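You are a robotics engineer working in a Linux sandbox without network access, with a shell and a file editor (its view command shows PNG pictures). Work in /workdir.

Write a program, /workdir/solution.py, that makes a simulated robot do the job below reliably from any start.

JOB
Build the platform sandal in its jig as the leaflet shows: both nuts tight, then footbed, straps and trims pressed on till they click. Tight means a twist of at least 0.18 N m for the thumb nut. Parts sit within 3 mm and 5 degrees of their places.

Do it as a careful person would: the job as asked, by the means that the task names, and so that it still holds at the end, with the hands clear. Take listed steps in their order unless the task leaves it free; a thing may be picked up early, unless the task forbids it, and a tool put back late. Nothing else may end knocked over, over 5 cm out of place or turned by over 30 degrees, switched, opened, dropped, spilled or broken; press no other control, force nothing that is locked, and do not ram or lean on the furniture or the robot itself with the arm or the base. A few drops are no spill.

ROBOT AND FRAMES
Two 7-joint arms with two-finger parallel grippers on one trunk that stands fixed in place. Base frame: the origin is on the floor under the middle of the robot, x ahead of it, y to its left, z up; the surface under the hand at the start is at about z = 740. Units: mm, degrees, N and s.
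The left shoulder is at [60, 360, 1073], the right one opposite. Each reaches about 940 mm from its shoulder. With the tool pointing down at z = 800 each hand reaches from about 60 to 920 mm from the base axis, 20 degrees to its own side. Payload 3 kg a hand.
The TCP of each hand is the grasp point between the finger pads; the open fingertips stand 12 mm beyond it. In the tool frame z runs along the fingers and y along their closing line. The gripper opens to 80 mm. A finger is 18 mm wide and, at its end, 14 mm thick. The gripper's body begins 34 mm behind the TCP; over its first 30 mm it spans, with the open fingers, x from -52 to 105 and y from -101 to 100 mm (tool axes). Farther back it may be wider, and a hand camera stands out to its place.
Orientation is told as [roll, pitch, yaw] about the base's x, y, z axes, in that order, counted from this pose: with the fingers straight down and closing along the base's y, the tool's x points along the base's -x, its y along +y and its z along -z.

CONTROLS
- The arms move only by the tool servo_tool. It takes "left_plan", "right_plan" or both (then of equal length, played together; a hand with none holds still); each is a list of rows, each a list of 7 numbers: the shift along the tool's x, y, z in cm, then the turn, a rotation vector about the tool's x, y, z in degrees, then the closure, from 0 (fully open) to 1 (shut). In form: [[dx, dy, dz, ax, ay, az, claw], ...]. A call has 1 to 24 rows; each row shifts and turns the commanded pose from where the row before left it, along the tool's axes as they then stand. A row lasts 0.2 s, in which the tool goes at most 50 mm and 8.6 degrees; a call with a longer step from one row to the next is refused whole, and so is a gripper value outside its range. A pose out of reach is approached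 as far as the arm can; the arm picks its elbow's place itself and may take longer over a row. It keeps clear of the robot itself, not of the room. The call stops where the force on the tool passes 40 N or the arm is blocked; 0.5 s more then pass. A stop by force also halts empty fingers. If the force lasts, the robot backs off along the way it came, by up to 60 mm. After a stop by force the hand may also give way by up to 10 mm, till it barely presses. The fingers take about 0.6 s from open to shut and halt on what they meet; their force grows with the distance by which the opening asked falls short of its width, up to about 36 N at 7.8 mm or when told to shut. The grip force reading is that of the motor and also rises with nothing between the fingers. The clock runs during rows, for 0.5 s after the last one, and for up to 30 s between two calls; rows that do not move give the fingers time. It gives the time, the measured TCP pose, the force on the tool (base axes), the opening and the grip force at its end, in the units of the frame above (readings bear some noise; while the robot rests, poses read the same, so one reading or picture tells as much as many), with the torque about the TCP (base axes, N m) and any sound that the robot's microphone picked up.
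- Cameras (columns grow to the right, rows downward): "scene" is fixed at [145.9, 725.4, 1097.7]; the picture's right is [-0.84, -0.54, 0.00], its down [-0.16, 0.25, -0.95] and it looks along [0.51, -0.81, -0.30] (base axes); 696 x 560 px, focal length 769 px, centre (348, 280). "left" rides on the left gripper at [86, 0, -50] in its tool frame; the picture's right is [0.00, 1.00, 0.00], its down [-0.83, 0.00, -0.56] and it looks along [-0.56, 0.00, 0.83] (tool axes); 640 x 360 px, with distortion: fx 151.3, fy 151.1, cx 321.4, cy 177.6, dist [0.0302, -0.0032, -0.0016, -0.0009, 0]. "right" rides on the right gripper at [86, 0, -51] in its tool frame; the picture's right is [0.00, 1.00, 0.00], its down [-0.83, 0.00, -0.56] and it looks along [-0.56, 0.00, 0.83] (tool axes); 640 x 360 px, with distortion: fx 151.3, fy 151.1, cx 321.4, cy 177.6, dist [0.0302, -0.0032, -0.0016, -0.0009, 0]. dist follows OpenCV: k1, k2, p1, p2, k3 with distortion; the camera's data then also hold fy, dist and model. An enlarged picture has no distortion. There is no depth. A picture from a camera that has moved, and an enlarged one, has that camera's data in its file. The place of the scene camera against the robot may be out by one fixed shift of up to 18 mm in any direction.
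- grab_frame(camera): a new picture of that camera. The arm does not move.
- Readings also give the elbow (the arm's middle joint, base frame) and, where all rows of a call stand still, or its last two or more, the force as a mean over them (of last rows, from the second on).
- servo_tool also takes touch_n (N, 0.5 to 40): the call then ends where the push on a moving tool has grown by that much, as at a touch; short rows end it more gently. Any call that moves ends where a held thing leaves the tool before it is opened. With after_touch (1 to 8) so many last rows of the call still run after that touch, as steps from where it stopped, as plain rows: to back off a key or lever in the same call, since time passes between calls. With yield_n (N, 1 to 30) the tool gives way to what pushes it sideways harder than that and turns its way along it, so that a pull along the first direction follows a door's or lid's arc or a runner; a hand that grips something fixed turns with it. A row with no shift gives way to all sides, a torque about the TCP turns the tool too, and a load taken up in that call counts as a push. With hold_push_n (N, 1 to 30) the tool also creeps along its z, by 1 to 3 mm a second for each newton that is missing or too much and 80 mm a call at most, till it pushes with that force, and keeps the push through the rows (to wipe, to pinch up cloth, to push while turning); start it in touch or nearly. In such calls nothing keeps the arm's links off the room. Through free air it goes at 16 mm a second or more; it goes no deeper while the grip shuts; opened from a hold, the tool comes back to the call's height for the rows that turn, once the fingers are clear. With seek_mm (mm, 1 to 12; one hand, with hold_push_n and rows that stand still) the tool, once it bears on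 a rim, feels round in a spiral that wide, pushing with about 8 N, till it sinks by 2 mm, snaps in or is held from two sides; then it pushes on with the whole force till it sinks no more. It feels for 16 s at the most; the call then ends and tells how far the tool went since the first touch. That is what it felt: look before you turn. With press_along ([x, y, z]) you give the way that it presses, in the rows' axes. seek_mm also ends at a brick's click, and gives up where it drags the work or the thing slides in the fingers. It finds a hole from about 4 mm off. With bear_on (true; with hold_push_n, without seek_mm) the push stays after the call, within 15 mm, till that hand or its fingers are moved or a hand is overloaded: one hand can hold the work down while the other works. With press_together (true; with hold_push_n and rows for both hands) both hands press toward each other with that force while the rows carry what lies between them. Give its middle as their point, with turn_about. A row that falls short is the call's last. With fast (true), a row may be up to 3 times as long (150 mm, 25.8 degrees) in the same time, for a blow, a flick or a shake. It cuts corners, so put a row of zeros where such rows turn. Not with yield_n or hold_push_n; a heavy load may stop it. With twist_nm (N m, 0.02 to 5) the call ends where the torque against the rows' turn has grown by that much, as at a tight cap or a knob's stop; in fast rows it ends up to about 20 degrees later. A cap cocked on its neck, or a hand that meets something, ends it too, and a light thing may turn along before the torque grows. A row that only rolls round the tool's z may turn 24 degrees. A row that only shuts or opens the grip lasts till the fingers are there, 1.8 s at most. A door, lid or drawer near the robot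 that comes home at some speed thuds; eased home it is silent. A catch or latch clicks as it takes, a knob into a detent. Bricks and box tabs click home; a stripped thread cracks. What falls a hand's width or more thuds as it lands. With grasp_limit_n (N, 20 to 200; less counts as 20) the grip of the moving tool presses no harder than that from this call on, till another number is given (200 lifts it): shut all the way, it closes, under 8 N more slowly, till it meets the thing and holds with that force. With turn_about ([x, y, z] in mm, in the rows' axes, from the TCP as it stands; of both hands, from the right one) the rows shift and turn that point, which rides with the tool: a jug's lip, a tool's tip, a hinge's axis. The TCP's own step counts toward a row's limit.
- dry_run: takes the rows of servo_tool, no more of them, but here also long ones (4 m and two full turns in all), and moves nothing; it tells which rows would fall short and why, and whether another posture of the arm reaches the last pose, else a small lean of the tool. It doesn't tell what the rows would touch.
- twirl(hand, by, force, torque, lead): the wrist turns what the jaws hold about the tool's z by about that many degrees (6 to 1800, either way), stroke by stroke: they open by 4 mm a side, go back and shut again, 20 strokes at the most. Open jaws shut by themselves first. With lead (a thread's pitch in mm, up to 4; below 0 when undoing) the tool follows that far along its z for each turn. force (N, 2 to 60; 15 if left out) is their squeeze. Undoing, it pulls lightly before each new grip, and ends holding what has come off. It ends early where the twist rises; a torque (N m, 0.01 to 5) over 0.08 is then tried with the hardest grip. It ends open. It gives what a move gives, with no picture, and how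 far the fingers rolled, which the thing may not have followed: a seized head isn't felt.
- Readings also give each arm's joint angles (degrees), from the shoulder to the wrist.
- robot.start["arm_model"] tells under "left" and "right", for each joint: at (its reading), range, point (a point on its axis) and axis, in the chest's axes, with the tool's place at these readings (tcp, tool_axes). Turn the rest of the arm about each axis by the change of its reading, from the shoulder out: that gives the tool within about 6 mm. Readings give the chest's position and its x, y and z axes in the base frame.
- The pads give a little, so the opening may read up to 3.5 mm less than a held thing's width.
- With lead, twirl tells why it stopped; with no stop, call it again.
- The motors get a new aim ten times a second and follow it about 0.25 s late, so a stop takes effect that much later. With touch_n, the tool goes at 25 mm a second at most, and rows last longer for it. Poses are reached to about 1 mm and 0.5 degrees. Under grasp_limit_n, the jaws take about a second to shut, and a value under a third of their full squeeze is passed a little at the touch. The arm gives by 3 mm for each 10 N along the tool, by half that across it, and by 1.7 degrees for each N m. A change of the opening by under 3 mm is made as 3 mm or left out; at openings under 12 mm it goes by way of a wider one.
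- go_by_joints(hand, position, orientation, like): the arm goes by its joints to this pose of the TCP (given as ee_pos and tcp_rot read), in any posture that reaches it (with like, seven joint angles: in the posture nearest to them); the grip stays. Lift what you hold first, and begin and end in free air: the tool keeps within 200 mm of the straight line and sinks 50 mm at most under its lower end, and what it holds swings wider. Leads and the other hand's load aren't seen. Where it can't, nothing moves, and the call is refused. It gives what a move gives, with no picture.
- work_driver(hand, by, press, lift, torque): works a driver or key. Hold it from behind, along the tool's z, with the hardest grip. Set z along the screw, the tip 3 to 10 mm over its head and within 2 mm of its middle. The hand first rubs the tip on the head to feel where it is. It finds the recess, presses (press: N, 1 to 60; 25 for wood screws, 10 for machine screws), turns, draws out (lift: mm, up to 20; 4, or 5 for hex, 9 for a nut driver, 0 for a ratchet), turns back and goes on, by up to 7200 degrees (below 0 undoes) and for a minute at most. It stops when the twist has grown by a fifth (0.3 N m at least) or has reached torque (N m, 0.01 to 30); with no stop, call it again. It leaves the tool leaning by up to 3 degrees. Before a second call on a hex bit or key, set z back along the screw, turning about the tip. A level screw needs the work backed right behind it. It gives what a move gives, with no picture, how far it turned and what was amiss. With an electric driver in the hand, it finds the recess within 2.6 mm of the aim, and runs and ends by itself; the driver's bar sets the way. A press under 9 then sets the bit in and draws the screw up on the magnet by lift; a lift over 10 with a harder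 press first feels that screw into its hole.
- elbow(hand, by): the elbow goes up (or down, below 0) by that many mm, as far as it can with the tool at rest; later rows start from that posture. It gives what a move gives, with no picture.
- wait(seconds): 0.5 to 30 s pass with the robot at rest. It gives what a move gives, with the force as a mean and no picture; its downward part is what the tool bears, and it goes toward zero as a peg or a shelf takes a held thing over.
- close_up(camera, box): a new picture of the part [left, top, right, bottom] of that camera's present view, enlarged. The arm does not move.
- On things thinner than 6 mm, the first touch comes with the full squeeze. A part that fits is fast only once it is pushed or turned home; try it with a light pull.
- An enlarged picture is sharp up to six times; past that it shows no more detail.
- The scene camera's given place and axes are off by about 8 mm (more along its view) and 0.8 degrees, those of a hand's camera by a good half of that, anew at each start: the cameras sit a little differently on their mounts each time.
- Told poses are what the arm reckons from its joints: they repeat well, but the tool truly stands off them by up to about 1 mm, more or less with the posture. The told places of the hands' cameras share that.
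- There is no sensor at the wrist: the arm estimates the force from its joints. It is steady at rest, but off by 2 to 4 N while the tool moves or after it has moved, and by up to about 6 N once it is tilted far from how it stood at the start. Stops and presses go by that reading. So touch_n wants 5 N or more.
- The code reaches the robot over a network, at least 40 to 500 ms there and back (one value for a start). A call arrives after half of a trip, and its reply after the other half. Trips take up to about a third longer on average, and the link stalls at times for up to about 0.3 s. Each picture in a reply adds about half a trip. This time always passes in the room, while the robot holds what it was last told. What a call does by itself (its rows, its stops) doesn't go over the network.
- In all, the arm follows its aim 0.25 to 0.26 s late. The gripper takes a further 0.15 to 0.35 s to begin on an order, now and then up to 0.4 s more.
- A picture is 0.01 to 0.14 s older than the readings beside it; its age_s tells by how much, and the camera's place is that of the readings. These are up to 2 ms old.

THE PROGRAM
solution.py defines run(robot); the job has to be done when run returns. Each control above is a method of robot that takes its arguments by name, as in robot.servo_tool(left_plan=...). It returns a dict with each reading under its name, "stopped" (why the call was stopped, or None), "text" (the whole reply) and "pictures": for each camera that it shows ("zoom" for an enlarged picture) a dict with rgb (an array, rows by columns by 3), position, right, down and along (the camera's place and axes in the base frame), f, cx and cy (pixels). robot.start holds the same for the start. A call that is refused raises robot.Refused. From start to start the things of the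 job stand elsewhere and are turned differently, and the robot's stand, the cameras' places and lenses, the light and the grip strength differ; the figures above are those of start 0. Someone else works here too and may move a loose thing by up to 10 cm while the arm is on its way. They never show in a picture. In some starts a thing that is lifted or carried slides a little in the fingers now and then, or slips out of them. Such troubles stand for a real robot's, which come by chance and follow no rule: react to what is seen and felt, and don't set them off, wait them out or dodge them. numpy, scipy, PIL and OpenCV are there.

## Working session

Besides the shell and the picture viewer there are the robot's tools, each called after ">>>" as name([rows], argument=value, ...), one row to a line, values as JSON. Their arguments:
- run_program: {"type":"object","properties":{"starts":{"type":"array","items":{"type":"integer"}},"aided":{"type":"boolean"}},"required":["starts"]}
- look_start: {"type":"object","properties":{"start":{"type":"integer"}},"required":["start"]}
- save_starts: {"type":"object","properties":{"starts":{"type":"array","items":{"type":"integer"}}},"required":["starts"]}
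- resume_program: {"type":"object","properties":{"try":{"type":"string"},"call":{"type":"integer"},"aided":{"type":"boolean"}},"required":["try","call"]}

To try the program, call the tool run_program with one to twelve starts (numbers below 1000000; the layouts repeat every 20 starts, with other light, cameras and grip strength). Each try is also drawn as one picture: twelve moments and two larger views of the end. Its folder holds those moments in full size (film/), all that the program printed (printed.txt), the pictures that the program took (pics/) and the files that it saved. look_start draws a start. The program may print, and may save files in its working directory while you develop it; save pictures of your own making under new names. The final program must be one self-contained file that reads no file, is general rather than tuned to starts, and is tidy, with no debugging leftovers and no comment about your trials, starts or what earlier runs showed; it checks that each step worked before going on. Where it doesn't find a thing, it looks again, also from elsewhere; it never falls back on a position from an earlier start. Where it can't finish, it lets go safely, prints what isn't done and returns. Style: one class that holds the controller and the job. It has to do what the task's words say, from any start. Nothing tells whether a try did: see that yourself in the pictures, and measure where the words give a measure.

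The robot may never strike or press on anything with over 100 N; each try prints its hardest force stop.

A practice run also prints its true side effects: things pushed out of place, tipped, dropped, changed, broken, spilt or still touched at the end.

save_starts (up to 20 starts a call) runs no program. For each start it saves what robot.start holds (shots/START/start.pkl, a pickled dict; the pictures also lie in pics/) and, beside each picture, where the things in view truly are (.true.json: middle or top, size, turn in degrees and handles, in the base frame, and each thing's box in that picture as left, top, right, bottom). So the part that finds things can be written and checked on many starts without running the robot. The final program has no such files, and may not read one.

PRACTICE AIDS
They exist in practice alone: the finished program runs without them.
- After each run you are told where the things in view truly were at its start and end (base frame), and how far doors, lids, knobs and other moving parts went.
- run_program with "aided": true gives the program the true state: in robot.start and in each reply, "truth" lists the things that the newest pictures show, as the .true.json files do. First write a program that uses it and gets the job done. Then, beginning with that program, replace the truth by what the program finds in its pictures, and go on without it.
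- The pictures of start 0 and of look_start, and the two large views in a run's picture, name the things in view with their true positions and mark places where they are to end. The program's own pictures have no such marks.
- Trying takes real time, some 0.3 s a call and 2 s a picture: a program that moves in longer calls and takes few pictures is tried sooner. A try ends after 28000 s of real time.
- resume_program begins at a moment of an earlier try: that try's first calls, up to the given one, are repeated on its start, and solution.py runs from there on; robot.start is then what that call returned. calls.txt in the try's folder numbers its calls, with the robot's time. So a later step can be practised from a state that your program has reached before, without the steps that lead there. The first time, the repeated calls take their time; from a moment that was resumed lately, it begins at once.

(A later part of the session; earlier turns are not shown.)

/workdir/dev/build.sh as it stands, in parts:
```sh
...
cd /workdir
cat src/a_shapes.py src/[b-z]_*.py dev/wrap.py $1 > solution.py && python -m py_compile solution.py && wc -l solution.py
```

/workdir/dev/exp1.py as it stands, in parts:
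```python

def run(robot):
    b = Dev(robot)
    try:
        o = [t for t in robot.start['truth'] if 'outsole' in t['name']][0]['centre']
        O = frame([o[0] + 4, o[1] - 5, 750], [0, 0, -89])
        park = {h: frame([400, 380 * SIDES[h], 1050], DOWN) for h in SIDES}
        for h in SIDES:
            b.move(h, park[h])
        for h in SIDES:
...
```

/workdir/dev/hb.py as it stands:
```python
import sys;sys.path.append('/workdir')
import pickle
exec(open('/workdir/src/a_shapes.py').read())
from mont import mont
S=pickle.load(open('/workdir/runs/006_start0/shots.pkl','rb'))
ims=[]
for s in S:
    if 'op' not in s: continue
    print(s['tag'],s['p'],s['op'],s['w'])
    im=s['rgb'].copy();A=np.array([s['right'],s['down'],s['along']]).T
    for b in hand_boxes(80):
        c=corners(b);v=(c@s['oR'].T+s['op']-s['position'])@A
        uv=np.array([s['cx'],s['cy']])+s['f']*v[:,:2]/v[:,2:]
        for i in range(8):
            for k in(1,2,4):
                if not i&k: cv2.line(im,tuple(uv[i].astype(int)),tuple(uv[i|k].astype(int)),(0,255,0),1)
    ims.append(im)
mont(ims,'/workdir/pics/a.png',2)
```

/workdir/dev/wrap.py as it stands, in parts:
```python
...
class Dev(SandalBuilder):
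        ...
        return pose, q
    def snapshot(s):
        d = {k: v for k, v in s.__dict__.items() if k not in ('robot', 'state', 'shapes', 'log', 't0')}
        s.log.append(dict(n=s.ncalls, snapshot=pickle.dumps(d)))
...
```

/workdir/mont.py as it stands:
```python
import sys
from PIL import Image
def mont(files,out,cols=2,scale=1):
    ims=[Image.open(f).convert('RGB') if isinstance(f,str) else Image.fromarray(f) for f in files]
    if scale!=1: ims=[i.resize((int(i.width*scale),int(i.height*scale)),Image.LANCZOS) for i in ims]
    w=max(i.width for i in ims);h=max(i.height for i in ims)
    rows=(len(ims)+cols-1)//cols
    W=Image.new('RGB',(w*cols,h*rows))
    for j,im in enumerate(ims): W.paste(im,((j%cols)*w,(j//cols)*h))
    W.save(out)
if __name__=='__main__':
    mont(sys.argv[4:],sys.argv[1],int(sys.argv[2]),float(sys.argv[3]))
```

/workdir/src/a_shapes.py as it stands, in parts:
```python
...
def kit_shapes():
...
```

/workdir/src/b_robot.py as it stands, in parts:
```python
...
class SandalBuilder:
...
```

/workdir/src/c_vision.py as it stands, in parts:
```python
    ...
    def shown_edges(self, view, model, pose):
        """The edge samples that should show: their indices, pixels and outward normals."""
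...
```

>>> run_program(starts=[0,2,5,9,15,19], aided=true)

```text
start 0: the program crashed; ended at 4 s after 2 calls; force stops 0; side effects: none; picture: runs/011_start0/film.png
truly, at the start (base frame, mm): platform layer middle [655.0, 210.0, 756.0], turned 0.0 degrees; platform layer middle [655.0, -260.0, 756.0], turned 0.0 degrees; platform layer middle [655.0, -370.0, 756.0], turned 0.0 degrees; platform layer middle [655.0, 100.0, 756.0], turned 0.0 degrees; platform layer middle [655.0, 320.0, 756.0], turned 0.0 degrees; thumb nut middle [690.0, 10.0, 755.0], turned 90.0 degrees; thumb nut middle [690.0, -170.0, 755.0], turned 90.0 degrees; sandal footbed middle [655.0, -480.0, 758.0], turned 0.0 degrees; toe strap middle [796.0, -20.0, 763.0], turned -24.0 degrees; instep strap middle [773.0, -100.0, 763.0], turned -179.0 degrees; daisy trim middle [690.0, -52.0, 758.0], turned 90.0 degrees; strap button middle [646.0, -154.0, 757.0], turned 84.0 degrees; sandal outsole middle [580.0, -80.0, 789.0], turned -90.0 degrees; sandal project board middle [655.0, -80.0, 748.0], turned -90.0 degrees; napkin middle [640.0, 511.0, 756.0], its own corners [[776.0, 510.0, 741.0], [677.0, 470.0, 742.0], [550.0, 572.0, 741.0], [656.0, 633.0, 741.0]], 31% lying open
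truly, at the end (base frame, mm): platform layer middle [655.0, 210.0, 756.0], turned 0.0 degrees; platform layer middle [655.0, -260.0, 756.0], turned 0.0 degrees; platform layer middle [655.0, -370.0, 756.0], turned 0.0 degrees; platform layer middle [655.0, 100.0, 756.0], turned 0.0 degrees; platform layer middle [655.0, 320.0, 756.0], turned 0.0 degrees; thumb nut middle [690.0, 10.0, 755.0], turned 90.0 degrees; thumb nut middle [690.0, -170.0, 755.0], turned 90.0 degrees; sandal footbed middle [655.0, -480.0, 758.0], turned 0.0 degrees; toe strap middle [796.0, -20.0, 763.0], turned -24.0 degrees; instep strap middle [773.0, -100.0, 763.0], turned -179.0 degrees; daisy trim middle [690.0, -52.0, 758.0], turned 90.0 degrees; strap button middle [646.0, -154.0, 757.0], turned 84.0 degrees; napkin middle [640.0, 511.0, 756.0], its own corners [[776.0, 510.0, 741.0], [677.0, 470.0, 742.0], [550.0, 572.0, 741.0], [656.0, 633.0, 741.0]], 31% lying open
calls 2 clock 3.5 real 3 cpu 0
Traceback (most recent call last):
  File "solution.py", line 537, in run
    b.shoot(h, [[350, -500 + 200 * SIDES[h], 750], [350, 500 + 200 * SIDES[h], 750], [850, 0, 750]])
    ~~~~~~~^^^^^^^^^^^^^^^^^^^^^^^^^^^^^^^^^^^^^^^^^^^^^^^^^^^^^^^^^^^^^^^^^^^^^^^^^^^^^^^^^^^^^^^^^
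  File "solution.py", line 512, in shoot
    v = super().shoot(hand, points, *a, **k)
        ^^^^^^^^^^^^^
AttributeError: 'super' object has no attribute 'shoot'. Did you mean: 'shift'?

start 2: the program crashed; ended at 3 s after 2 calls; force stops 0; side effects: none; picture: runs/011_start2/film.png
truly, at the start (base frame, mm): platform layer middle [755.0, 160.0, 756.0], turned 0.0 degrees; platform layer middle [755.0, -310.0, 756.0], turned 0.0 degrees; platform layer middle [755.0, -420.0, 756.0], turned 0.0 degrees; platform layer middle [755.0, 50.0, 756.0], turned 0.0 degrees; platform layer middle [755.0, 270.0, 756.0], turned 0.0 degrees; thumb nut middle [790.0, -40.0, 755.0], turned 90.0 degrees; thumb nut middle [783.0, -230.0, 755.0], turned -93.0 degrees; sandal footbed middle [796.0, -529.0, 758.0], turned 174.0 degrees; toe strap middle [854.0, -155.0, 763.0], turned 146.0 degrees; instep strap middle [879.0, -205.0, 763.0], turned -29.0 degrees; daisy trim middle [790.0, -102.0, 758.0], turned 90.0 degrees; strap button middle [796.0, -188.0, 757.0], turned 176.0 degrees; sandal outsole middle [680.0, -130.0, 789.0], turned -90.0 degrees
truly, at the end (base frame, mm): platform layer middle [755.0, 160.0, 756.0], turned 0.0 degrees; platform layer middle [755.0, -310.0, 756.0], turned 0.0 degrees; platform layer middle [755.0, -420.0, 756.0], turned 0.0 degrees; platform layer middle [755.0, 50.0, 756.0], turned 0.0 degrees; platform layer middle [755.0, 270.0, 756.0], turned 0.0 degrees; thumb nut middle [790.0, -40.0, 755.0], turned 90.0 degrees; thumb nut middle [783.0, -230.0, 755.0], turned -93.0 degrees; sandal footbed middle [796.0, -529.0, 758.0], turned 174.0 degrees; toe strap middle [854.0, -155.0, 763.0], turned 146.0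 degrees; instep strap middle [879.0, -205.0, 763.0], turned -29.0 degrees; daisy trim middle [790.0, -102.0, 758.0], turned 90.0 degrees; strap button middle [796.0, -188.0, 757.0], turned 176.0 degrees
calls 2 clock 3.3 real 2 cpu 0
Traceback (most recent call last):
  File "solution.py", line 537, in run
    b.shoot(h, [[350, -500 + 200 * SIDES[h], 750], [350, 500 + 200 * SIDES[h], 750], [850, 0, 750]])
    ~~~~~~~^^^^^^^^^^^^^^^^^^^^^^^^^^^^^^^^^^^^^^^^^^^^^^^^^^^^^^^^^^^^^^^^^^^^^^^^^^^^^^^^^^^^^^^^^
  File "solution.py", line 512, in shoot
    v = super().shoot(hand, points, *a, **k)
        ^^^^^^^^^^^^^
AttributeError: 'super' object has no attribute 'shoot'. Did you mean: 'shift'?

start 5: the program crashed; ended at 4 s after 2 calls; force stops 0; side effects: none; picture: runs/011_start5/film.png
truly, at the start (base frame, mm): platform layer middle [705.0, 110.0, 756.0], turned 0.0 degrees; platform layer middle [705.0, -360.0, 756.0], turned 0.0 degrees; platform layer middle [705.0, -470.0, 756.0], turned 0.0 degrees; platform layer middle [705.0, 0.0, 756.0], turned 0.0 degrees; platform layer middle [749.0, 254.0, 756.0], turned 180.0 degrees; thumb nut middle [737.0, -79.0, 755.0], turned -142.0 degrees; thumb nut middle [727.0, -258.0, 755.0], turned 43.0 degrees; sandal footbed middle [705.0, -580.0, 758.0], turned 0.0 degrees; toe strap middle [830.0, -149.0, 763.0], turned 67.0 degrees; instep strap middle [803.0, -273.0, 763.0], turned -85.0 degrees; daisy trim middle [740.0, -152.0, 758.0], turned 90.0 degrees; strap button middle [740.0, -208.0, 757.0], turned 90.0 degrees; sandal outsole middle [630.0, -180.0, 789.0], turned -90.0 degrees; sandal project board middle [705.0, -180.0, 748.0], turned -90.0 degrees; napkin middle [690.0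, 411.0, 756.0], its own corners [[826.0, 410.0, 741.0], [727.0, 370.0, 742.0], [600.0, 472.0, 741.0], [706.0, 533.0, 741.0]], 31% lying open
truly, at the end (base frame, mm): platform layer middle [705.0, 110.0, 756.0], turned 0.0 degrees; platform layer middle [705.0, -360.0, 756.0], turned 0.0 degrees; platform layer middle [705.0, -470.0, 756.0], turned 0.0 degrees; platform layer middle [705.0, 0.0, 756.0], turned 0.0 degrees; platform layer middle [749.0, 254.0, 756.0], turned 180.0 degrees; thumb nut middle [737.0, -79.0, 755.0], turned -142.0 degrees; thumb nut middle [727.0, -258.0, 755.0], turned 43.0 degrees; sandal footbed middle [705.0, -580.0, 758.0], turned 0.0 degrees; toe strap middle [830.0, -149.0, 763.0], turned 67.0 degrees; instep strap middle [803.0, -273.0, 763.0], turned -85.0 degrees; daisy trim middle [740.0, -152.0, 758.0], turned 90.0 degrees; strap button middle [740.0, -208.0, 757.0], turned 90.0 degrees; napkin middle [690.0, 411.0, 756.0], its own corners [[826.0, 410.0, 741.0], [727.0, 370.0, 742.0], [600.0, 472.0, 741.0], [706.0, 533.0, 741.0]], 31% lying open; sandal outsole middle [630.0, -180.0, 789.0], turned -90.0 degrees
calls 2 clock 3.6 real 3 cpu 0
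Traceback (most recent call last):
  File "solution.py", line 537, in run
    b.shoot(h, [[350, -500 + 200 * SIDES[h], 750], [350, 500 + 200 * SIDES[h], 750], [850, 0, 750]])
    ~~~~~~~^^^^^^^^^^^^^^^^^^^^^^^^^^^^^^^^^^^^^^^^^^^^^^^^^^^^^^^^^^^^^^^^^^^^^^^^^^^^^^^^^^^^^^^^^
  File "solution.py", line 512, in shoot
    v = super().shoot(hand, points, *a, **k)
        ^^^^^^^^^^^^^
AttributeError: 'super' object has no attribute 'shoot'. Did you mean: 'shift'?

start 9: the program crashed; ended at 4 s after 2 calls; force stops 0; side effects: none; picture: runs/011_start9/film.png
truly, at the start (base frame, mm): platform layer middle [655.0, 160.0, 756.0], turned 0.0 degrees; platform layer middle [655.0, -310.0, 756.0], turned 0.0 degrees; platform layer middle [695.0, -423.0, 756.0], turned 178.0 degrees; platform layer middle [655.0, 50.0, 756.0], turned 0.0 degrees; platform layer middle [592.0, 307.0, 756.0], turned 167.0 degrees; thumb nut middle [653.0, -50.0, 755.0], turned 30.0 degrees; thumb nut middle [660.0, -228.0, 755.0], turned 59.0 degrees; sandal footbed middle [655.0, -530.0, 758.0], turned 0.0 degrees; toe strap middle [763.0, -72.0, 778.0], turned 0.0 degrees; instep strap middle [803.0, -168.0, 761.0], turned -22.0 degrees; daisy trim middle [673.0, -110.0, 758.0], turned -4.0 degrees; strap button middle [690.0, -158.0, 757.0], turned 90.0 degrees; sandal outsole middle [580.0, -130.0, 789.0], turned -90.0 degrees; sandal project board middle [655.0, -130.0, 748.0], turned -90.0 degrees; napkin middle [640.0, 461.0, 756.0], its own corners [[776.0, 460.0, 741.0], [677.0, 420.0, 742.0], [550.0, 522.0, 741.0], [656.0, 583.0, 741.0]], 31% lying open; sandal leaflet middle [925.0, -130.0, 873.0], turned -90.0 degrees
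truly, at the end (base frame, mm): platform layer middle [655.0, 160.0, 756.0], turned 0.0 degrees; platform layer middle [655.0, -310.0, 756.0], turned 0.0 degrees; platform layer middle [695.0, -423.0, 756.0], turned 178.0 degrees; platform layer middle [655.0, 50.0, 756.0], turned 0.0 degrees; platform layer middle [592.0, 307.0, 756.0], turned 167.0 degrees; thumb nut middle [653.0, -50.0, 755.0], turned 30.0 degrees; thumb nut middle [660.0, -228.0, 755.0], turned 59.0 degrees; sandal footbed middle [655.0, -530.0, 758.0], turned 0.0 degrees; toe strap middle [763.0, -72.0, 778.0], turned 0.0 degrees; instep strap middle [803.0, -168.0, 761.0], turned -22.0 degrees; daisy trim middle [673.0, -110.0, 758.0], turned -4.0 degrees; strap button middle [690.0, -158.0, 757.0], turned 90.0 degrees; napkin middle [640.0, 461.0, 756.0], its own corners [[776.0, 460.0, 741.0], [677.0, 420.0, 742.0], [550.0, 522.0, 741.0], [656.0, 583.0, 741.0]], 31% lying open; sandal outsole middle [580.0, -130.0, 789.0], turned -90.0 degrees
calls 2 clock 4.1 real 3 cpu 0
Traceback (most recent call last):
  File "solution.py", line 537, in run
    b.shoot(h, [[350, -500 + 200 * SIDES[h], 750], [350, 500 + 200 * SIDES[h], 750], [850, 0, 750]])
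    ~~~~~~~^^^^^^^^^^^^^^^^^^^^^^^^^^^^^^^^^^^^^^^^^^^^^^^^^^^^^^^^^^^^^^^^^^^^^^^^^^^^^^^^^^^^^^^^^
  File "solution.py", line 512, in shoot
    v = super().shoot(hand, points, *a, **k)
        ^^^^^^^^^^^^^
AttributeError: 'super' object has no attribute 'shoot'. Did you mean: 'shift'?

start 15: the program crashed; ended at 4 s after 2 calls; force stops 0; side effects: none; picture: runs/011_start15/film.png
truly, at the start (base frame, mm): platform layer middle [705.0, 210.0, 756.0], turned 0.0 degrees; platform layer middle [705.0, -260.0, 756.0], turned 0.0 degrees; platform layer middle [705.0, -370.0, 756.0], turned 0.0 degrees; platform layer middle [705.0, 100.0, 756.0], turned 0.0 degrees; platform layer middle [705.0, 320.0, 756.0], turned 0.0 degrees; thumb nut middle [713.0, -6.0, 755.0], turned 137.0 degrees; thumb nut middle [746.0, -152.0, 755.0], turned 41.0 degrees; sandal footbed middle [705.0, -480.0, 758.0], turned 0.0 degrees; toe strap middle [828.0, 16.0, 763.0], turned -90.0 degrees; instep strap middle [817.0, -109.0, 763.0], turned 79.0 degrees; daisy trim middle [743.0, -70.0, 758.0], turned -109.0 degrees; strap button middle [868.0, -317.0, 747.0], turned -60.0 degrees; sandal outsole middle [630.0, -80.0, 789.0], turned -90.0 degrees; sandal project board middle [705.0, -80.0, 748.0], turned -90.0 degrees; sandal leaflet middle [975.0, -80.0, 873.0], turned -90.0 degrees; napkin middle [690.0, 511.0, 756.0], its own corners [[826.0, 510.0, 741.0], [727.0, 470.0, 742.0], [600.0, 572.0, 741.0], [706.0, 633.0, 741.0]], 31% lying open
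truly, at the end (base frame, mm): platform layer middle [705.0, 210.0, 756.0], turned 0.0 degrees; platform layer middle [705.0, -260.0, 756.0], turned 0.0 degrees; platform layer middle [705.0, -370.0, 756.0], turned 0.0 degrees; platform layer middle [705.0, 100.0, 756.0], turned 0.0 degrees; platform layer middle [705.0, 320.0, 756.0], turned 0.0 degrees; thumb nut middle [713.0, -6.0, 755.0], turned 137.0 degrees; thumb nut middle [746.0, -152.0, 755.0], turned 41.0 degrees; sandal footbed middle [705.0, -480.0, 758.0], turned 0.0 degrees; toe strap middle [828.0, 16.0, 763.0], turned -90.0 degrees; instep strap middle [817.0, -109.0, 763.0], turned 79.0 degrees; daisy trim middle [743.0, -70.0, 758.0], turned -109.0 degrees; strap button middle [868.0, -317.0, 747.0], turned -60.0 degrees; napkin middle [690.0, 511.0, 756.0], its own corners [[826.0, 510.0, 741.0], [727.0, 470.0, 742.0], [600.0, 572.0, 741.0], [706.0, 633.0, 741.0]], 31% lying open
calls 2 clock 3.7 real 3 cpu 0
Traceback (most recent call last):
  File "solution.py", line 537, in run
    b.shoot(h, [[350, -500 + 200 * SIDES[h], 750], [350, 500 + 200 * SIDES[h], 750], [850, 0, 750]])
    ~~~~~~~^^^^^^^^^^^^^^^^^^^^^^^^^^^^^^^^^^^^^^^^^^^^^^^^^^^^^^^^^^^^^^^^^^^^^^^^^^^^^^^^^^^^^^^^^
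  File "solution.py", line 512, in shoot
    v = super().shoot(hand, points, *a, **k)
        ^^^^^^^^^^^^^
AttributeError: 'super' object has no attribute 'shoot'. Did you mean: 'shift'?

start 19: the program crashed; ended at 3 s after 2 calls; force stops 0; side effects: none; picture: runs/011_start19/film.png
truly, at the start (base frame, mm): platform layer middle [655.0, 160.0, 756.0], turned 0.0 degrees; platform layer middle [655.0, -310.0, 756.0], turned 0.0 degrees; platform layer middle [655.0, -420.0, 756.0], turned 0.0 degrees; platform layer middle [655.0, 50.0, 756.0], turned 0.0 degrees; platform layer middle [655.0, 270.0, 756.0], turned 0.0 degrees; thumb nut middle [690.0, -40.0, 755.0], turned 90.0 degrees; thumb nut middle [690.0, -220.0, 755.0], turned 90.0 degrees; sandal footbed middle [622.0, -557.0, 758.0], turned 1.0 degrees; toe strap middle [770.0, -28.0, 763.0], turned 96.0 degrees; instep strap middle [755.0, -90.0, 763.0], turned -59.0 degrees; daisy trim middle [690.0, -102.0, 758.0], turned 90.0 degrees; strap button middle [651.0, -172.0, 757.0], turned 12.0 degrees; sandal outsole middle [580.0, -130.0, 789.0], turned -90.0 degrees; napkin middle [640.0, 461.0, 756.0], its own corners [[776.0, 460.0, 741.0], [677.0, 420.0, 742.0], [550.0, 522.0, 741.0], [656.0, 583.0, 741.0]], 31% lying open; sandal project board middle [655.0, -130.0, 748.0], turned -90.0 degrees
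truly, at the end (base frame, mm): platform layer middle [655.0, 160.0, 756.0], turned 0.0 degrees; platform layer middle [655.0, -310.0, 756.0], turned 0.0 degrees; platform layer middle [655.0, -420.0, 756.0], turned 0.0 degrees; platform layer middle [655.0, 50.0, 756.0], turned 0.0 degrees; platform layer middle [655.0, 270.0, 756.0], turned 0.0 degrees; thumb nut middle [690.0, -40.0, 755.0], turned 90.0 degrees; thumb nut middle [690.0, -220.0, 755.0], turned 90.0 degrees; sandal footbed middle [622.0, -557.0, 758.0], turned 1.0 degrees; toe strap middle [770.0, -28.0, 763.0], turned 96.0 degrees; instep strap middle [755.0, -90.0, 763.0], turned -59.0 degrees; daisy trim middle [690.0, -102.0, 758.0], turned 90.0 degrees; strap button middle [651.0, -172.0, 757.0], turned 12.0 degrees; napkin middle [640.0, 461.0, 756.0], its own corners [[776.0, 460.0, 741.0], [677.0, 420.0, 742.0], [550.0, 522.0, 741.0], [656.0, 583.0, 741.0]], 31% lying open; sandal outsole middle [580.0, -130.0, 789.0], turned -90.0 degrees
calls 2 clock 3.3 real 3 cpu 0
Traceback (most recent call last):
  File "solution.py", line 537, in run
    b.shoot(h, [[350, -500 + 200 * SIDES[h], 750], [350, 500 + 200 * SIDES[h], 750], [850, 0, 750]])
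    ~~~~~~~^^^^^^^^^^^^^^^^^^^^^^^^^^^^^^^^^^^^^^^^^^^^^^^^^^^^^^^^^^^^^^^^^^^^^^^^^^^^^^^^^^^^^^^^^
  File "solution.py", line 512, in shoot
    v = super().shoot(hand, points, *a, **k)
        ^^^^^^^^^^^^^
AttributeError: 'super' object has no attribute 'shoot'. Did you mean: 'shift'?
```

>>> run_program(starts=[0], aided=true)

```text
start 0: the program ran to its end; ended at 92 s after 68 calls; force stops 0; side effects: none; picture: runs/012_start0/film.png
truly, at the start (base frame, mm): platform layer middle [655.0, 210.0, 756.0], turned 0.0 degrees; platform layer middle [655.0, -260.0, 756.0], turned 0.0 degrees; platform layer middle [655.0, -370.0, 756.0], turned 0.0 degrees; platform layer middle [655.0, 100.0, 756.0], turned 0.0 degrees; platform layer middle [655.0, 320.0, 756.0], turned 0.0 degrees; thumb nut middle [690.0, 10.0, 755.0], turned 90.0 degrees; thumb nut middle [690.0, -170.0, 755.0], turned 90.0 degrees; sandal footbed middle [655.0, -480.0, 758.0], turned 0.0 degrees; toe strap middle [796.0, -20.0, 763.0], turned -24.0 degrees; instep strap middle [773.0, -100.0, 763.0], turned -179.0 degrees; daisy trim middle [690.0, -52.0, 758.0], turned 90.0 degrees; strap button middle [646.0, -154.0, 757.0], turned 84.0 degrees; sandal outsole middle [580.0, -80.0, 789.0], turned -90.0 degrees; sandal project board middle [655.0, -80.0, 748.0], turned -90.0 degrees; napkin middle [640.0, 511.0, 756.0], its own corners [[776.0, 510.0, 741.0], [677.0, 470.0, 742.0], [550.0, 572.0, 741.0], [656.0, 633.0, 741.0]], 31% lying open
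truly, at the end (base frame, mm): platform layer middle [655.0, 210.0, 756.0], turned 0.0 degrees; platform layer middle [655.0, -260.0, 756.0], turned 0.0 degrees; platform layer middle [655.0, -370.0, 756.0], turned 0.0 degrees; platform layer middle [655.0, 100.0, 756.0], turned 0.0 degrees; platform layer middle [655.0, 320.0, 756.0], turned 0.0 degrees; thumb nut middle [690.0, 10.0, 755.0], turned 90.0 degrees; thumb nut middle [690.0, -170.0, 755.0], turned 90.0 degrees; sandal footbed middle [655.0, -480.0, 758.0], turned 0.0 degrees; toe strap middle [796.0, -20.0, 763.0], turned -24.0 degrees; instep strap middle [773.0, -100.0, 763.0], turned -179.0 degrees; daisy trim middle [690.0, -52.0, 758.0], turned 90.0 degrees; strap button middle [646.0, -154.0, 757.0], turned 84.0 degrees; napkin middle [640.0, 511.0, 756.0], its own corners [[776.0, 510.0, 741.0], [677.0, 470.0, 742.0], [550.0, 572.0, 741.0], [656.0, 633.0, 741.0]], 31% lying open; sandal outsole middle [580.0, -80.0, 789.0], turned -90.0 degrees; sandal project board middle [655.0, -80.0, 748.0], turned -90.0 degrees
left lens [4.7 0.  0.6] [-0.27, -0.28, 0.25] outsole err [-0.41, 0.07, -0.05] [0.01, 0.02, -89.93] [0.76, 0.76, 0.71, 0.74, 0.83, 0.69, 0.66]
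right lens [-3.3  4.6 -1.6] [0.1, -0.1, -0.08] outsole err [-0.94, 0.28, -0.07] [0.03, 0.02, -89.98] [0.7, 0.71, 0.69, 0.85, 0.7, 0.69, 0.69]
calls 68 clock 91.5 real 81 cpu 1
```

>>> run_program(starts=[2,5,9,15,19], aided=true)

```text
start 2: the program ran to its end; ended at 69 s after 64 calls; force stops 0; side effects: none; picture: runs/013_start2/film.png
truly, at the start (base frame, mm): platform layer middle [755.0, 160.0, 756.0], turned 0.0 degrees; platform layer middle [755.0, -310.0, 756.0], turned 0.0 degrees; platform layer middle [755.0, -420.0, 756.0], turned 0.0 degrees; platform layer middle [755.0, 50.0, 756.0], turned 0.0 degrees; platform layer middle [755.0, 270.0, 756.0], turned 0.0 degrees; thumb nut middle [790.0, -40.0, 755.0], turned 90.0 degrees; thumb nut middle [783.0, -230.0, 755.0], turned -93.0 degrees; sandal footbed middle [796.0, -529.0, 758.0], turned 174.0 degrees; toe strap middle [854.0, -155.0, 763.0], turned 146.0 degrees; instep strap middle [879.0, -205.0, 763.0], turned -29.0 degrees; daisy trim middle [790.0, -102.0, 758.0], turned 90.0 degrees; strap button middle [796.0, -188.0, 757.0], turned 176.0 degrees; sandal outsole middle [680.0, -130.0, 789.0], turned -90.0 degrees
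truly, at the end (base frame, mm): platform layer middle [755.0, 160.0, 756.0], turned 0.0 degrees; platform layer middle [755.0, -310.0, 756.0], turned 0.0 degrees; platform layer middle [755.0, -420.0, 756.0], turned 0.0 degrees; platform layer middle [755.0, 50.0, 756.0], turned 0.0 degrees; platform layer middle [755.0, 270.0, 756.0], turned 0.0 degrees; thumb nut middle [790.0, -40.0, 755.0], turned 90.0 degrees; thumb nut middle [783.0, -230.0, 755.0], turned -93.0 degrees; sandal footbed middle [796.0, -529.0, 758.0], turned 174.0 degrees; toe strap middle [854.0, -155.0, 763.0], turned 146.0 degrees; instep strap middle [879.0, -205.0, 763.0], turned -29.0 degrees; daisy trim middle [790.0, -102.0, 758.0], turned 90.0 degrees; strap button middle [796.0, -188.0, 757.0], turned 176.0 degrees
left lens [ 2.2 -2.7  3.1] [0.07, -0.02, -0.11] outsole err [0.37, 0.01, -0.1] [-0.05, -0.03, -90.04] [0.77, 0.81, 0.74, 0.79, 0.84, 0.76, 0.74]
right lens [-4.4 -4.  -6.3] [0.15, -0.05, 0.07] outsole err [-0.82, -0.74, -0.45] [0.01, 0.07, -89.74] [0.69, 0.64, 0.7, 0.85, 0.67, 0.66, 0.71]
calls 64 clock 69.3 real 75 cpu 1

start 5: the program ran to its end; ended at 65 s after 64 calls; force stops 0; side effects: none; picture: runs/013_start5/film.png
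truly, at the start (base frame, mm): platform layer middle [705.0, 110.0, 756.0], turned 0.0 degrees; platform layer middle [705.0, -360.0, 756.0], turned 0.0 degrees; platform layer middle [705.0, -470.0, 756.0], turned 0.0 degrees; platform layer middle [705.0, 0.0, 756.0], turned 0.0 degrees; platform layer middle [749.0, 254.0, 756.0], turned 180.0 degrees; thumb nut middle [737.0, -79.0, 755.0], turned -142.0 degrees; thumb nut middle [727.0, -258.0, 755.0], turned 43.0 degrees; sandal footbed middle [705.0, -580.0, 758.0], turned 0.0 degrees; toe strap middle [830.0, -149.0, 763.0], turned 67.0 degrees; instep strap middle [803.0, -273.0, 763.0], turned -85.0 degrees; daisy trim middle [740.0, -152.0, 758.0], turned 90.0 degrees; strap button middle [740.0, -208.0, 757.0], turned 90.0 degrees; sandal outsole middle [630.0, -180.0, 789.0], turned -90.0 degrees; sandal project board middle [705.0, -180.0, 748.0], turned -90.0 degrees; napkin middle [690.0, 411.0, 756.0], its own corners [[826.0, 410.0, 741.0], [727.0, 370.0, 742.0], [600.0, 472.0, 741.0], [706.0, 533.0, 741.0]], 31% lying open
truly, at the end (base frame, mm): platform layer middle [705.0, 110.0, 756.0], turned 0.0 degrees; platform layer middle [705.0, -360.0, 756.0], turned 0.0 degrees; platform layer middle [705.0, -470.0, 756.0], turned 0.0 degrees; platform layer middle [705.0, 0.0, 756.0], turned 0.0 degrees; platform layer middle [749.0, 254.0, 756.0], turned 180.0 degrees; thumb nut middle [737.0, -79.0, 755.0], turned -142.0 degrees; thumb nut middle [727.0, -258.0, 755.0], turned 43.0 degrees; sandal footbed middle [705.0, -580.0, 758.0], turned 0.0 degrees; toe strap middle [830.0, -149.0, 763.0], turned 67.0 degrees; instep strap middle [803.0, -273.0, 763.0], turned -85.0 degrees; daisy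 trim middle [740.0, -152.0, 758.0], turned 90.0 degrees; strap button middle [740.0, -208.0, 757.0], turned 90.0 degrees; napkin middle [690.0, 411.0, 756.0], its own corners [[826.0, 410.0, 741.0], [727.0, 370.0, 742.0], [600.0, 472.0, 741.0], [706.0, 533.0, 741.0]], 31% lying open; sandal outsole middle [630.0, -180.0, 789.0], turned -90.0 degrees
left lens [ 1.8 -1.5  2.8] [0.24, 0.13, 0.12] outsole err [-0.01, 0.04, -1.01] [-0.02, -0.06, -90.02] [0.77, 0.82, 0.72, 0.77, 0.85, 0.75, 0.68]
right lens [-2.1  0.   2.8] [0.22, -0.25, 0.25] outsole err [-0.19, -0.55, -0.41] [0.01, 0.05, -89.85] [0.7, 0.64, 0.63, 0.84, 0.71, 0.67, 0.73]
calls 64 clock 65.4 real 66 cpu 1

start 9: the program ran to its end; ended at 81 s after 61 calls; force stops 0; side effects: none; picture: runs/013_start9/film.png
truly, at the start (base frame, mm): platform layer middle [655.0, 160.0, 756.0], turned 0.0 degrees; platform layer middle [655.0, -310.0, 756.0], turned 0.0 degrees; platform layer middle [695.0, -423.0, 756.0], turned 178.0 degrees; platform layer middle [655.0, 50.0, 756.0], turned 0.0 degrees; platform layer middle [592.0, 307.0, 756.0], turned 167.0 degrees; thumb nut middle [653.0, -50.0, 755.0], turned 30.0 degrees; thumb nut middle [660.0, -228.0, 755.0], turned 59.0 degrees; sandal footbed middle [655.0, -530.0, 758.0], turned 0.0 degrees; toe strap middle [763.0, -72.0, 778.0], turned 0.0 degrees; instep strap middle [803.0, -168.0, 761.0], turned -22.0 degrees; daisy trim middle [673.0, -110.0, 758.0], turned -4.0 degrees; strap button middle [690.0, -158.0, 757.0], turned 90.0 degrees; sandal outsole middle [580.0, -130.0, 789.0], turned -90.0 degrees; sandal project board middle [655.0, -130.0, 748.0], turned -90.0 degrees; napkin middle [640.0, 461.0, 756.0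], its own corners [[776.0, 460.0, 741.0], [677.0, 420.0, 742.0], [550.0, 522.0, 741.0], [656.0, 583.0, 741.0]], 31% lying open; sandal leaflet middle [925.0, -130.0, 873.0], turned -90.0 degrees
truly, at the end (base frame, mm): platform layer middle [655.0, 160.0, 756.0], turned 0.0 degrees; platform layer middle [655.0, -310.0, 756.0], turned 0.0 degrees; platform layer middle [695.0, -423.0, 756.0], turned 178.0 degrees; platform layer middle [655.0, 50.0, 756.0], turned 0.0 degrees; platform layer middle [592.0, 307.0, 756.0], turned 167.0 degrees; thumb nut middle [653.0, -50.0, 755.0], turned 30.0 degrees; thumb nut middle [660.0, -228.0, 755.0], turned 59.0 degrees; sandal footbed middle [655.0, -530.0, 758.0], turned 0.0 degrees; toe strap middle [763.0, -72.0, 778.0], turned 0.0 degrees; instep strap middle [803.0, -168.0, 761.0], turned -22.0 degrees; daisy trim middle [673.0, -110.0, 758.0], turned -4.0 degrees; strap button middle [690.0, -158.0, 757.0], turned 90.0 degrees; napkin middle [640.0, 461.0, 756.0], its own corners [[776.0, 460.0, 741.0], [677.0, 420.0, 742.0], [550.0, 522.0, 741.0], [656.0, 583.0, 741.0]], 31% lying open; sandal outsole middle [580.0, -130.0, 789.0], turned -90.0 degrees
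left lens [0.6 4.8 4. ] [-0.03, -0.15, 0.12] outsole err [0.02, 0.62, 0.38] [-0.04, -0.01, -90.2] [0.77, 0.8, 0.71, 0.74, 0.84, 0.72, 0.69]
right lens [ 2.9 -4.2 -2.1] [0.05, -0.15, 0.12] outsole err [0.21, -0.3, 0.15] [0.03, 0.04, -89.91] [0.69, 0.7, 0.71, 0.85, 0.72, 0.67, 0.71]
calls 61 clock 80.9 real 79 cpu 1

start 15: the program ran to its end; ended at 80 s after 64 calls; force stops 0; side effects: none; picture: runs/013_start15/film.png
truly, at the start (base frame, mm): platform layer middle [705.0, 210.0, 756.0], turned 0.0 degrees; platform layer middle [705.0, -260.0, 756.0], turned 0.0 degrees; platform layer middle [705.0, -370.0, 756.0], turned 0.0 degrees; platform layer middle [705.0, 100.0, 756.0], turned 0.0 degrees; platform layer middle [705.0, 320.0, 756.0], turned 0.0 degrees; thumb nut middle [713.0, -6.0, 755.0], turned 137.0 degrees; thumb nut middle [746.0, -152.0, 755.0], turned 41.0 degrees; sandal footbed middle [705.0, -480.0, 758.0], turned 0.0 degrees; toe strap middle [828.0, 16.0, 763.0], turned -90.0 degrees; instep strap middle [817.0, -109.0, 763.0], turned 79.0 degrees; daisy trim middle [743.0, -70.0, 758.0], turned -109.0 degrees; strap button middle [868.0, -317.0, 747.0], turned -60.0 degrees; sandal outsole middle [630.0, -80.0, 789.0], turned -90.0 degrees; sandal project board middle [705.0, -80.0, 748.0], turned -90.0 degrees; sandal leaflet middle [975.0, -80.0, 873.0], turned -90.0 degrees; napkin middle [690.0, 511.0, 756.0], its own corners [[826.0, 510.0, 741.0], [727.0, 470.0, 742.0], [600.0, 572.0, 741.0], [706.0, 633.0, 741.0]], 31% lying open
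truly, at the end (base frame, mm): platform layer middle [705.0, 210.0, 756.0], turned 0.0 degrees; platform layer middle [705.0, -260.0, 756.0], turned 0.0 degrees; platform layer middle [705.0, -370.0, 756.0], turned 0.0 degrees; platform layer middle [705.0, 100.0, 756.0], turned 0.0 degrees; platform layer middle [705.0, 320.0, 756.0], turned 0.0 degrees; thumb nut middle [713.0, -6.0, 755.0], turned 137.0 degrees; thumb nut middle [746.0, -152.0, 755.0], turned 41.0 degrees; sandal footbed middle [705.0, -480.0, 758.0], turned 0.0 degrees; toe strap middle [828.0, 16.0, 763.0], turned -90.0 degrees; instep strap middle [817.0, -109.0, 763.0], turned 79.0 degrees; daisy trim middle [743.0, -70.0, 758.0], turned -109.0 degrees; strap button middle [868.0, -317.0, 747.0], turned -60.0 degrees; napkin middle [690.0, 511.0, 756.0], its own corners [[826.0, 510.0, 741.0], [727.0, 470.0, 742.0], [600.0, 572.0, 741.0], [706.0, 633.0, 741.0]], 31% lying open
left lens [-1.  -5.9 -6.5] [-0.41, 0.41, 0.38] outsole err [-0.01, 0.84, -1.09] [-0.01, -0.01, -90.52] [0.76, 0.77, 0.7, 0.74, 0.81, 0.71, 0.68]
right lens [-5.1  0.5 -2.9] [0.19, 0.02, 0.05] outsole err [-0.47, -1.18, 0.65] [0.03, 0.09, -90.29] [0.72, 0.72, 0.72, 0.86, 0.72, 0.69, 0.72]
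calls 64 clock 79.8 real 81 cpu 1

start 19: the program ran to its end; ended at 77 s after 61 calls; force stops 0; side effects: none; picture: runs/013_start19/film.png
truly, at the start (base frame, mm): platform layer middle [655.0, 160.0, 756.0], turned 0.0 degrees; platform layer middle [655.0, -310.0, 756.0], turned 0.0 degrees; platform layer middle [655.0, -420.0, 756.0], turned 0.0 degrees; platform layer middle [655.0, 50.0, 756.0], turned 0.0 degrees; platform layer middle [655.0, 270.0, 756.0], turned 0.0 degrees; thumb nut middle [690.0, -40.0, 755.0], turned 90.0 degrees; thumb nut middle [690.0, -220.0, 755.0], turned 90.0 degrees; sandal footbed middle [622.0, -557.0, 758.0], turned 1.0 degrees; toe strap middle [770.0, -28.0, 763.0], turned 96.0 degrees; instep strap middle [755.0, -90.0, 763.0], turned -59.0 degrees; daisy trim middle [690.0, -102.0, 758.0], turned 90.0 degrees; strap button middle [651.0, -172.0, 757.0], turned 12.0 degrees; sandal outsole middle [580.0, -130.0, 789.0], turned -90.0 degrees; napkin middle [640.0, 461.0, 756.0], its own corners [[776.0, 460.0, 741.0], [677.0, 420.0, 742.0], [550.0, 522.0, 741.0], [656.0, 583.0, 741.0]], 31% lying open; sandal project board middle [655.0, -130.0, 748.0], turned -90.0 degrees
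truly, at the end (base frame, mm): platform layer middle [655.0, 160.0, 756.0], turned 0.0 degrees; platform layer middle [655.0, -310.0, 756.0], turned 0.0 degrees; platform layer middle [655.0, -420.0, 756.0], turned 0.0 degrees; platform layer middle [655.0, 50.0, 756.0], turned 0.0 degrees; platform layer middle [655.0, 270.0, 756.0], turned 0.0 degrees; thumb nut middle [690.0, -40.0, 755.0], turned 90.0 degrees; thumb nut middle [690.0, -220.0, 755.0], turned 90.0 degrees; sandal footbed middle [622.0, -557.0, 758.0], turned 1.0 degrees; toe strap middle [770.0, -28.0, 763.0], turned 96.0 degrees; instep strap middle [755.0, -90.0, 763.0], turned -59.0 degrees; daisy trim middle [690.0, -102.0, 758.0], turned 90.0 degrees; strap button middle [651.0, -172.0, 757.0], turned 12.0 degrees; napkin middle [640.0, 461.0, 756.0], its own corners [[776.0, 460.0, 741.0], [677.0, 420.0, 742.0], [550.0, 522.0, 741.0], [656.0, 583.0, 741.0]], 31% lying open; sandal outsole middle [580.0, -130.0, 789.0], turned -90.0 degrees
left lens [ 2.3 -1.5 -2.3] [0.1, -0.27, 0.22] outsole err [0.61, 0.32, 0.1] [0.04, 0.01, -89.77] [0.77, 0.79, 0.7, 0.76, 0.82, 0.72, 0.64]
right lens [-0.3  3.4  3.8] [-0.48, -0.38, 0.03] outsole err [-0.93, -2.0, 0.56] [0.06, 0.08, -89.73] [0.64, 0.67, 0.69, 0.86, 0.7, 0.66, 0.74]
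calls 61 clock 76.7 real 78 cpu 1
```

```bash
cd /workdir && sed -i "s#runs/006_start0/shots.pkl#runs/012_start0/hand.pkl#; /print(s\['tag'\]/d" dev/hb.py && sed -i "s/for b in hand_boxes(80):/for b in hand_boxes(80)[:-1]:/" dev/hb.py && python dev/hb.py
```

```text
(no output)
```

View /workdir/pics/a.png

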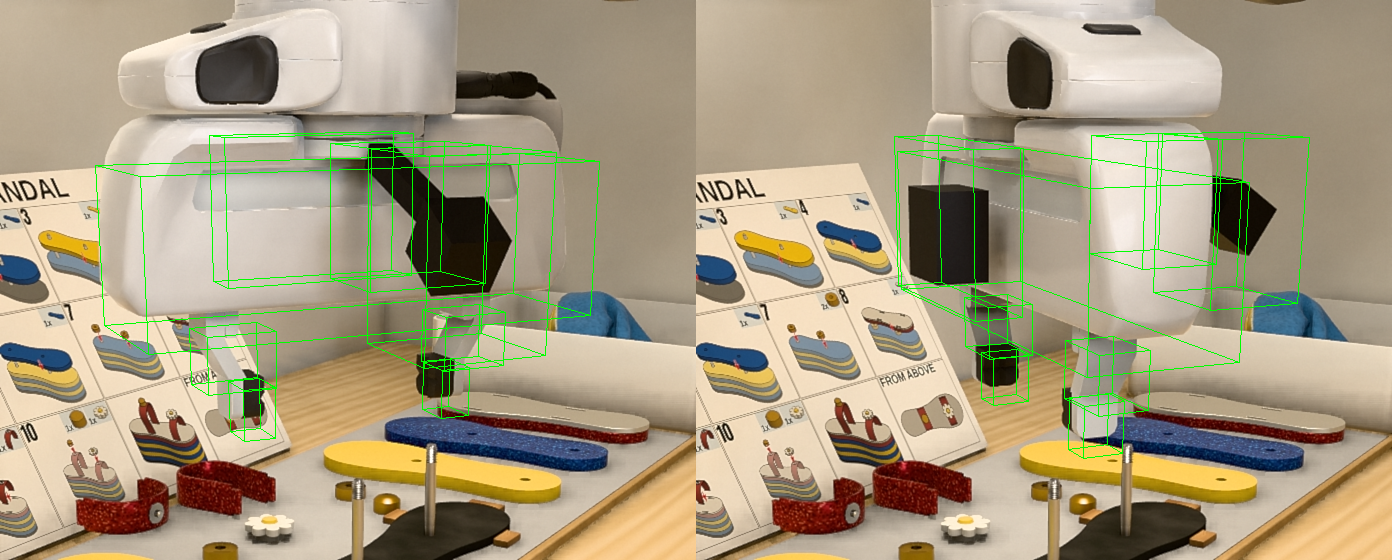

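```bash
cd /workdir && python - <<'E'
s=open('src/a_shapes.py').read()
a=s.index("PALM = ");b=s.index("TIP = ")
s=s[:a]+'''PALM = [((-32, -101, -100), (32, 101, -34)), ((-52, -24, -100), (-32, 24, -46)),
        ((32, -10, -100), (90, 10, -65)), ((72, -18, -100), (116, 18, -41)), ((-70, -101, -260), (90, 101, -100))]
'''+s[b:]
open('src/a_shapes.py','w').write(s)
E
cat > dev/off.py <<'E'
import sys,pickle,glob,time,numpy as np,cv2
sys.path.append('/workdir')
from mont import mont
exec(''.join(open(f).read() for f in sorted(glob.glob('/workdir/src/[a-z]_*.py'))).replace('def run(','def run_('))
np.set_printoptions(precision=1,suppress=True,linewidth=190)
def rundir(r):
    return r if '/' in str(r) else sorted(glob.glob(f'/workdir/runs/*{r}'))[-1]
def load(r):
    log=pickle.load(open(rundir(r)+'/log.pkl','rb'))
    V=[]
    for e in log:
        if 'view' in e:
            d=e['view'];V.append(SimpleNamespace(hand=d['hand'],tool=d['tool'],f=d['f'],centre=d['centre'],rgb=cv2.imdecode(d['png'],-1),free=cv2.imdecode(d['free'],-1),blurs={},tag=e['tag'],n=e['n'],truth=e['truth'],gap=e['gap'],lens=e['lens']))
    return log,V
def builder(log,n=None):
    b=SandalBuilder.__new__(SandalBuilder)
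    snaps=[e for e in log if 'snapshot' in e and (n is None or e['n']<=n)] or [e for e in log if 'snapshot' in e][:1]
    b.__dict__.update(pickle.loads(snaps[-1]['snapshot']));b.shapes=kit_shapes()
    return b
def overlay(b,v,kind,pose,k=1,im=None,col=(0,255,0)):
    if im is None: im=cv2.resize(v.rgb,None,fx=k,fy=k,interpolation=cv2.INTER_CUBIC)
    _,px,_=b.shown_edges(v,b.shapes[kind] if isinstance(kind,str) else kind,pose)
    for p in px: cv2.circle(im,tuple(np.round(((p+.5)*k-.5)*4).astype(int)),2*k,col,-1,shift=2)
    return im
E
cat > dev/t1.py <<'E'
from off import *
ims=[]
for r in('013_start2','013_start9'):
    log,V=load(r)
    ims+=[np.where(v.free[...,None]>0,v.rgb,v.rgb//2) for v in V if v.tag in('survey',)]
    ims+=[v.rgb for v in V if v.tag in('detail',)][4:]
mont(ims,'/workdir/pics/a.png',3,0.8)
E
cd dev && python t1.py
```

```text
(no output)
```

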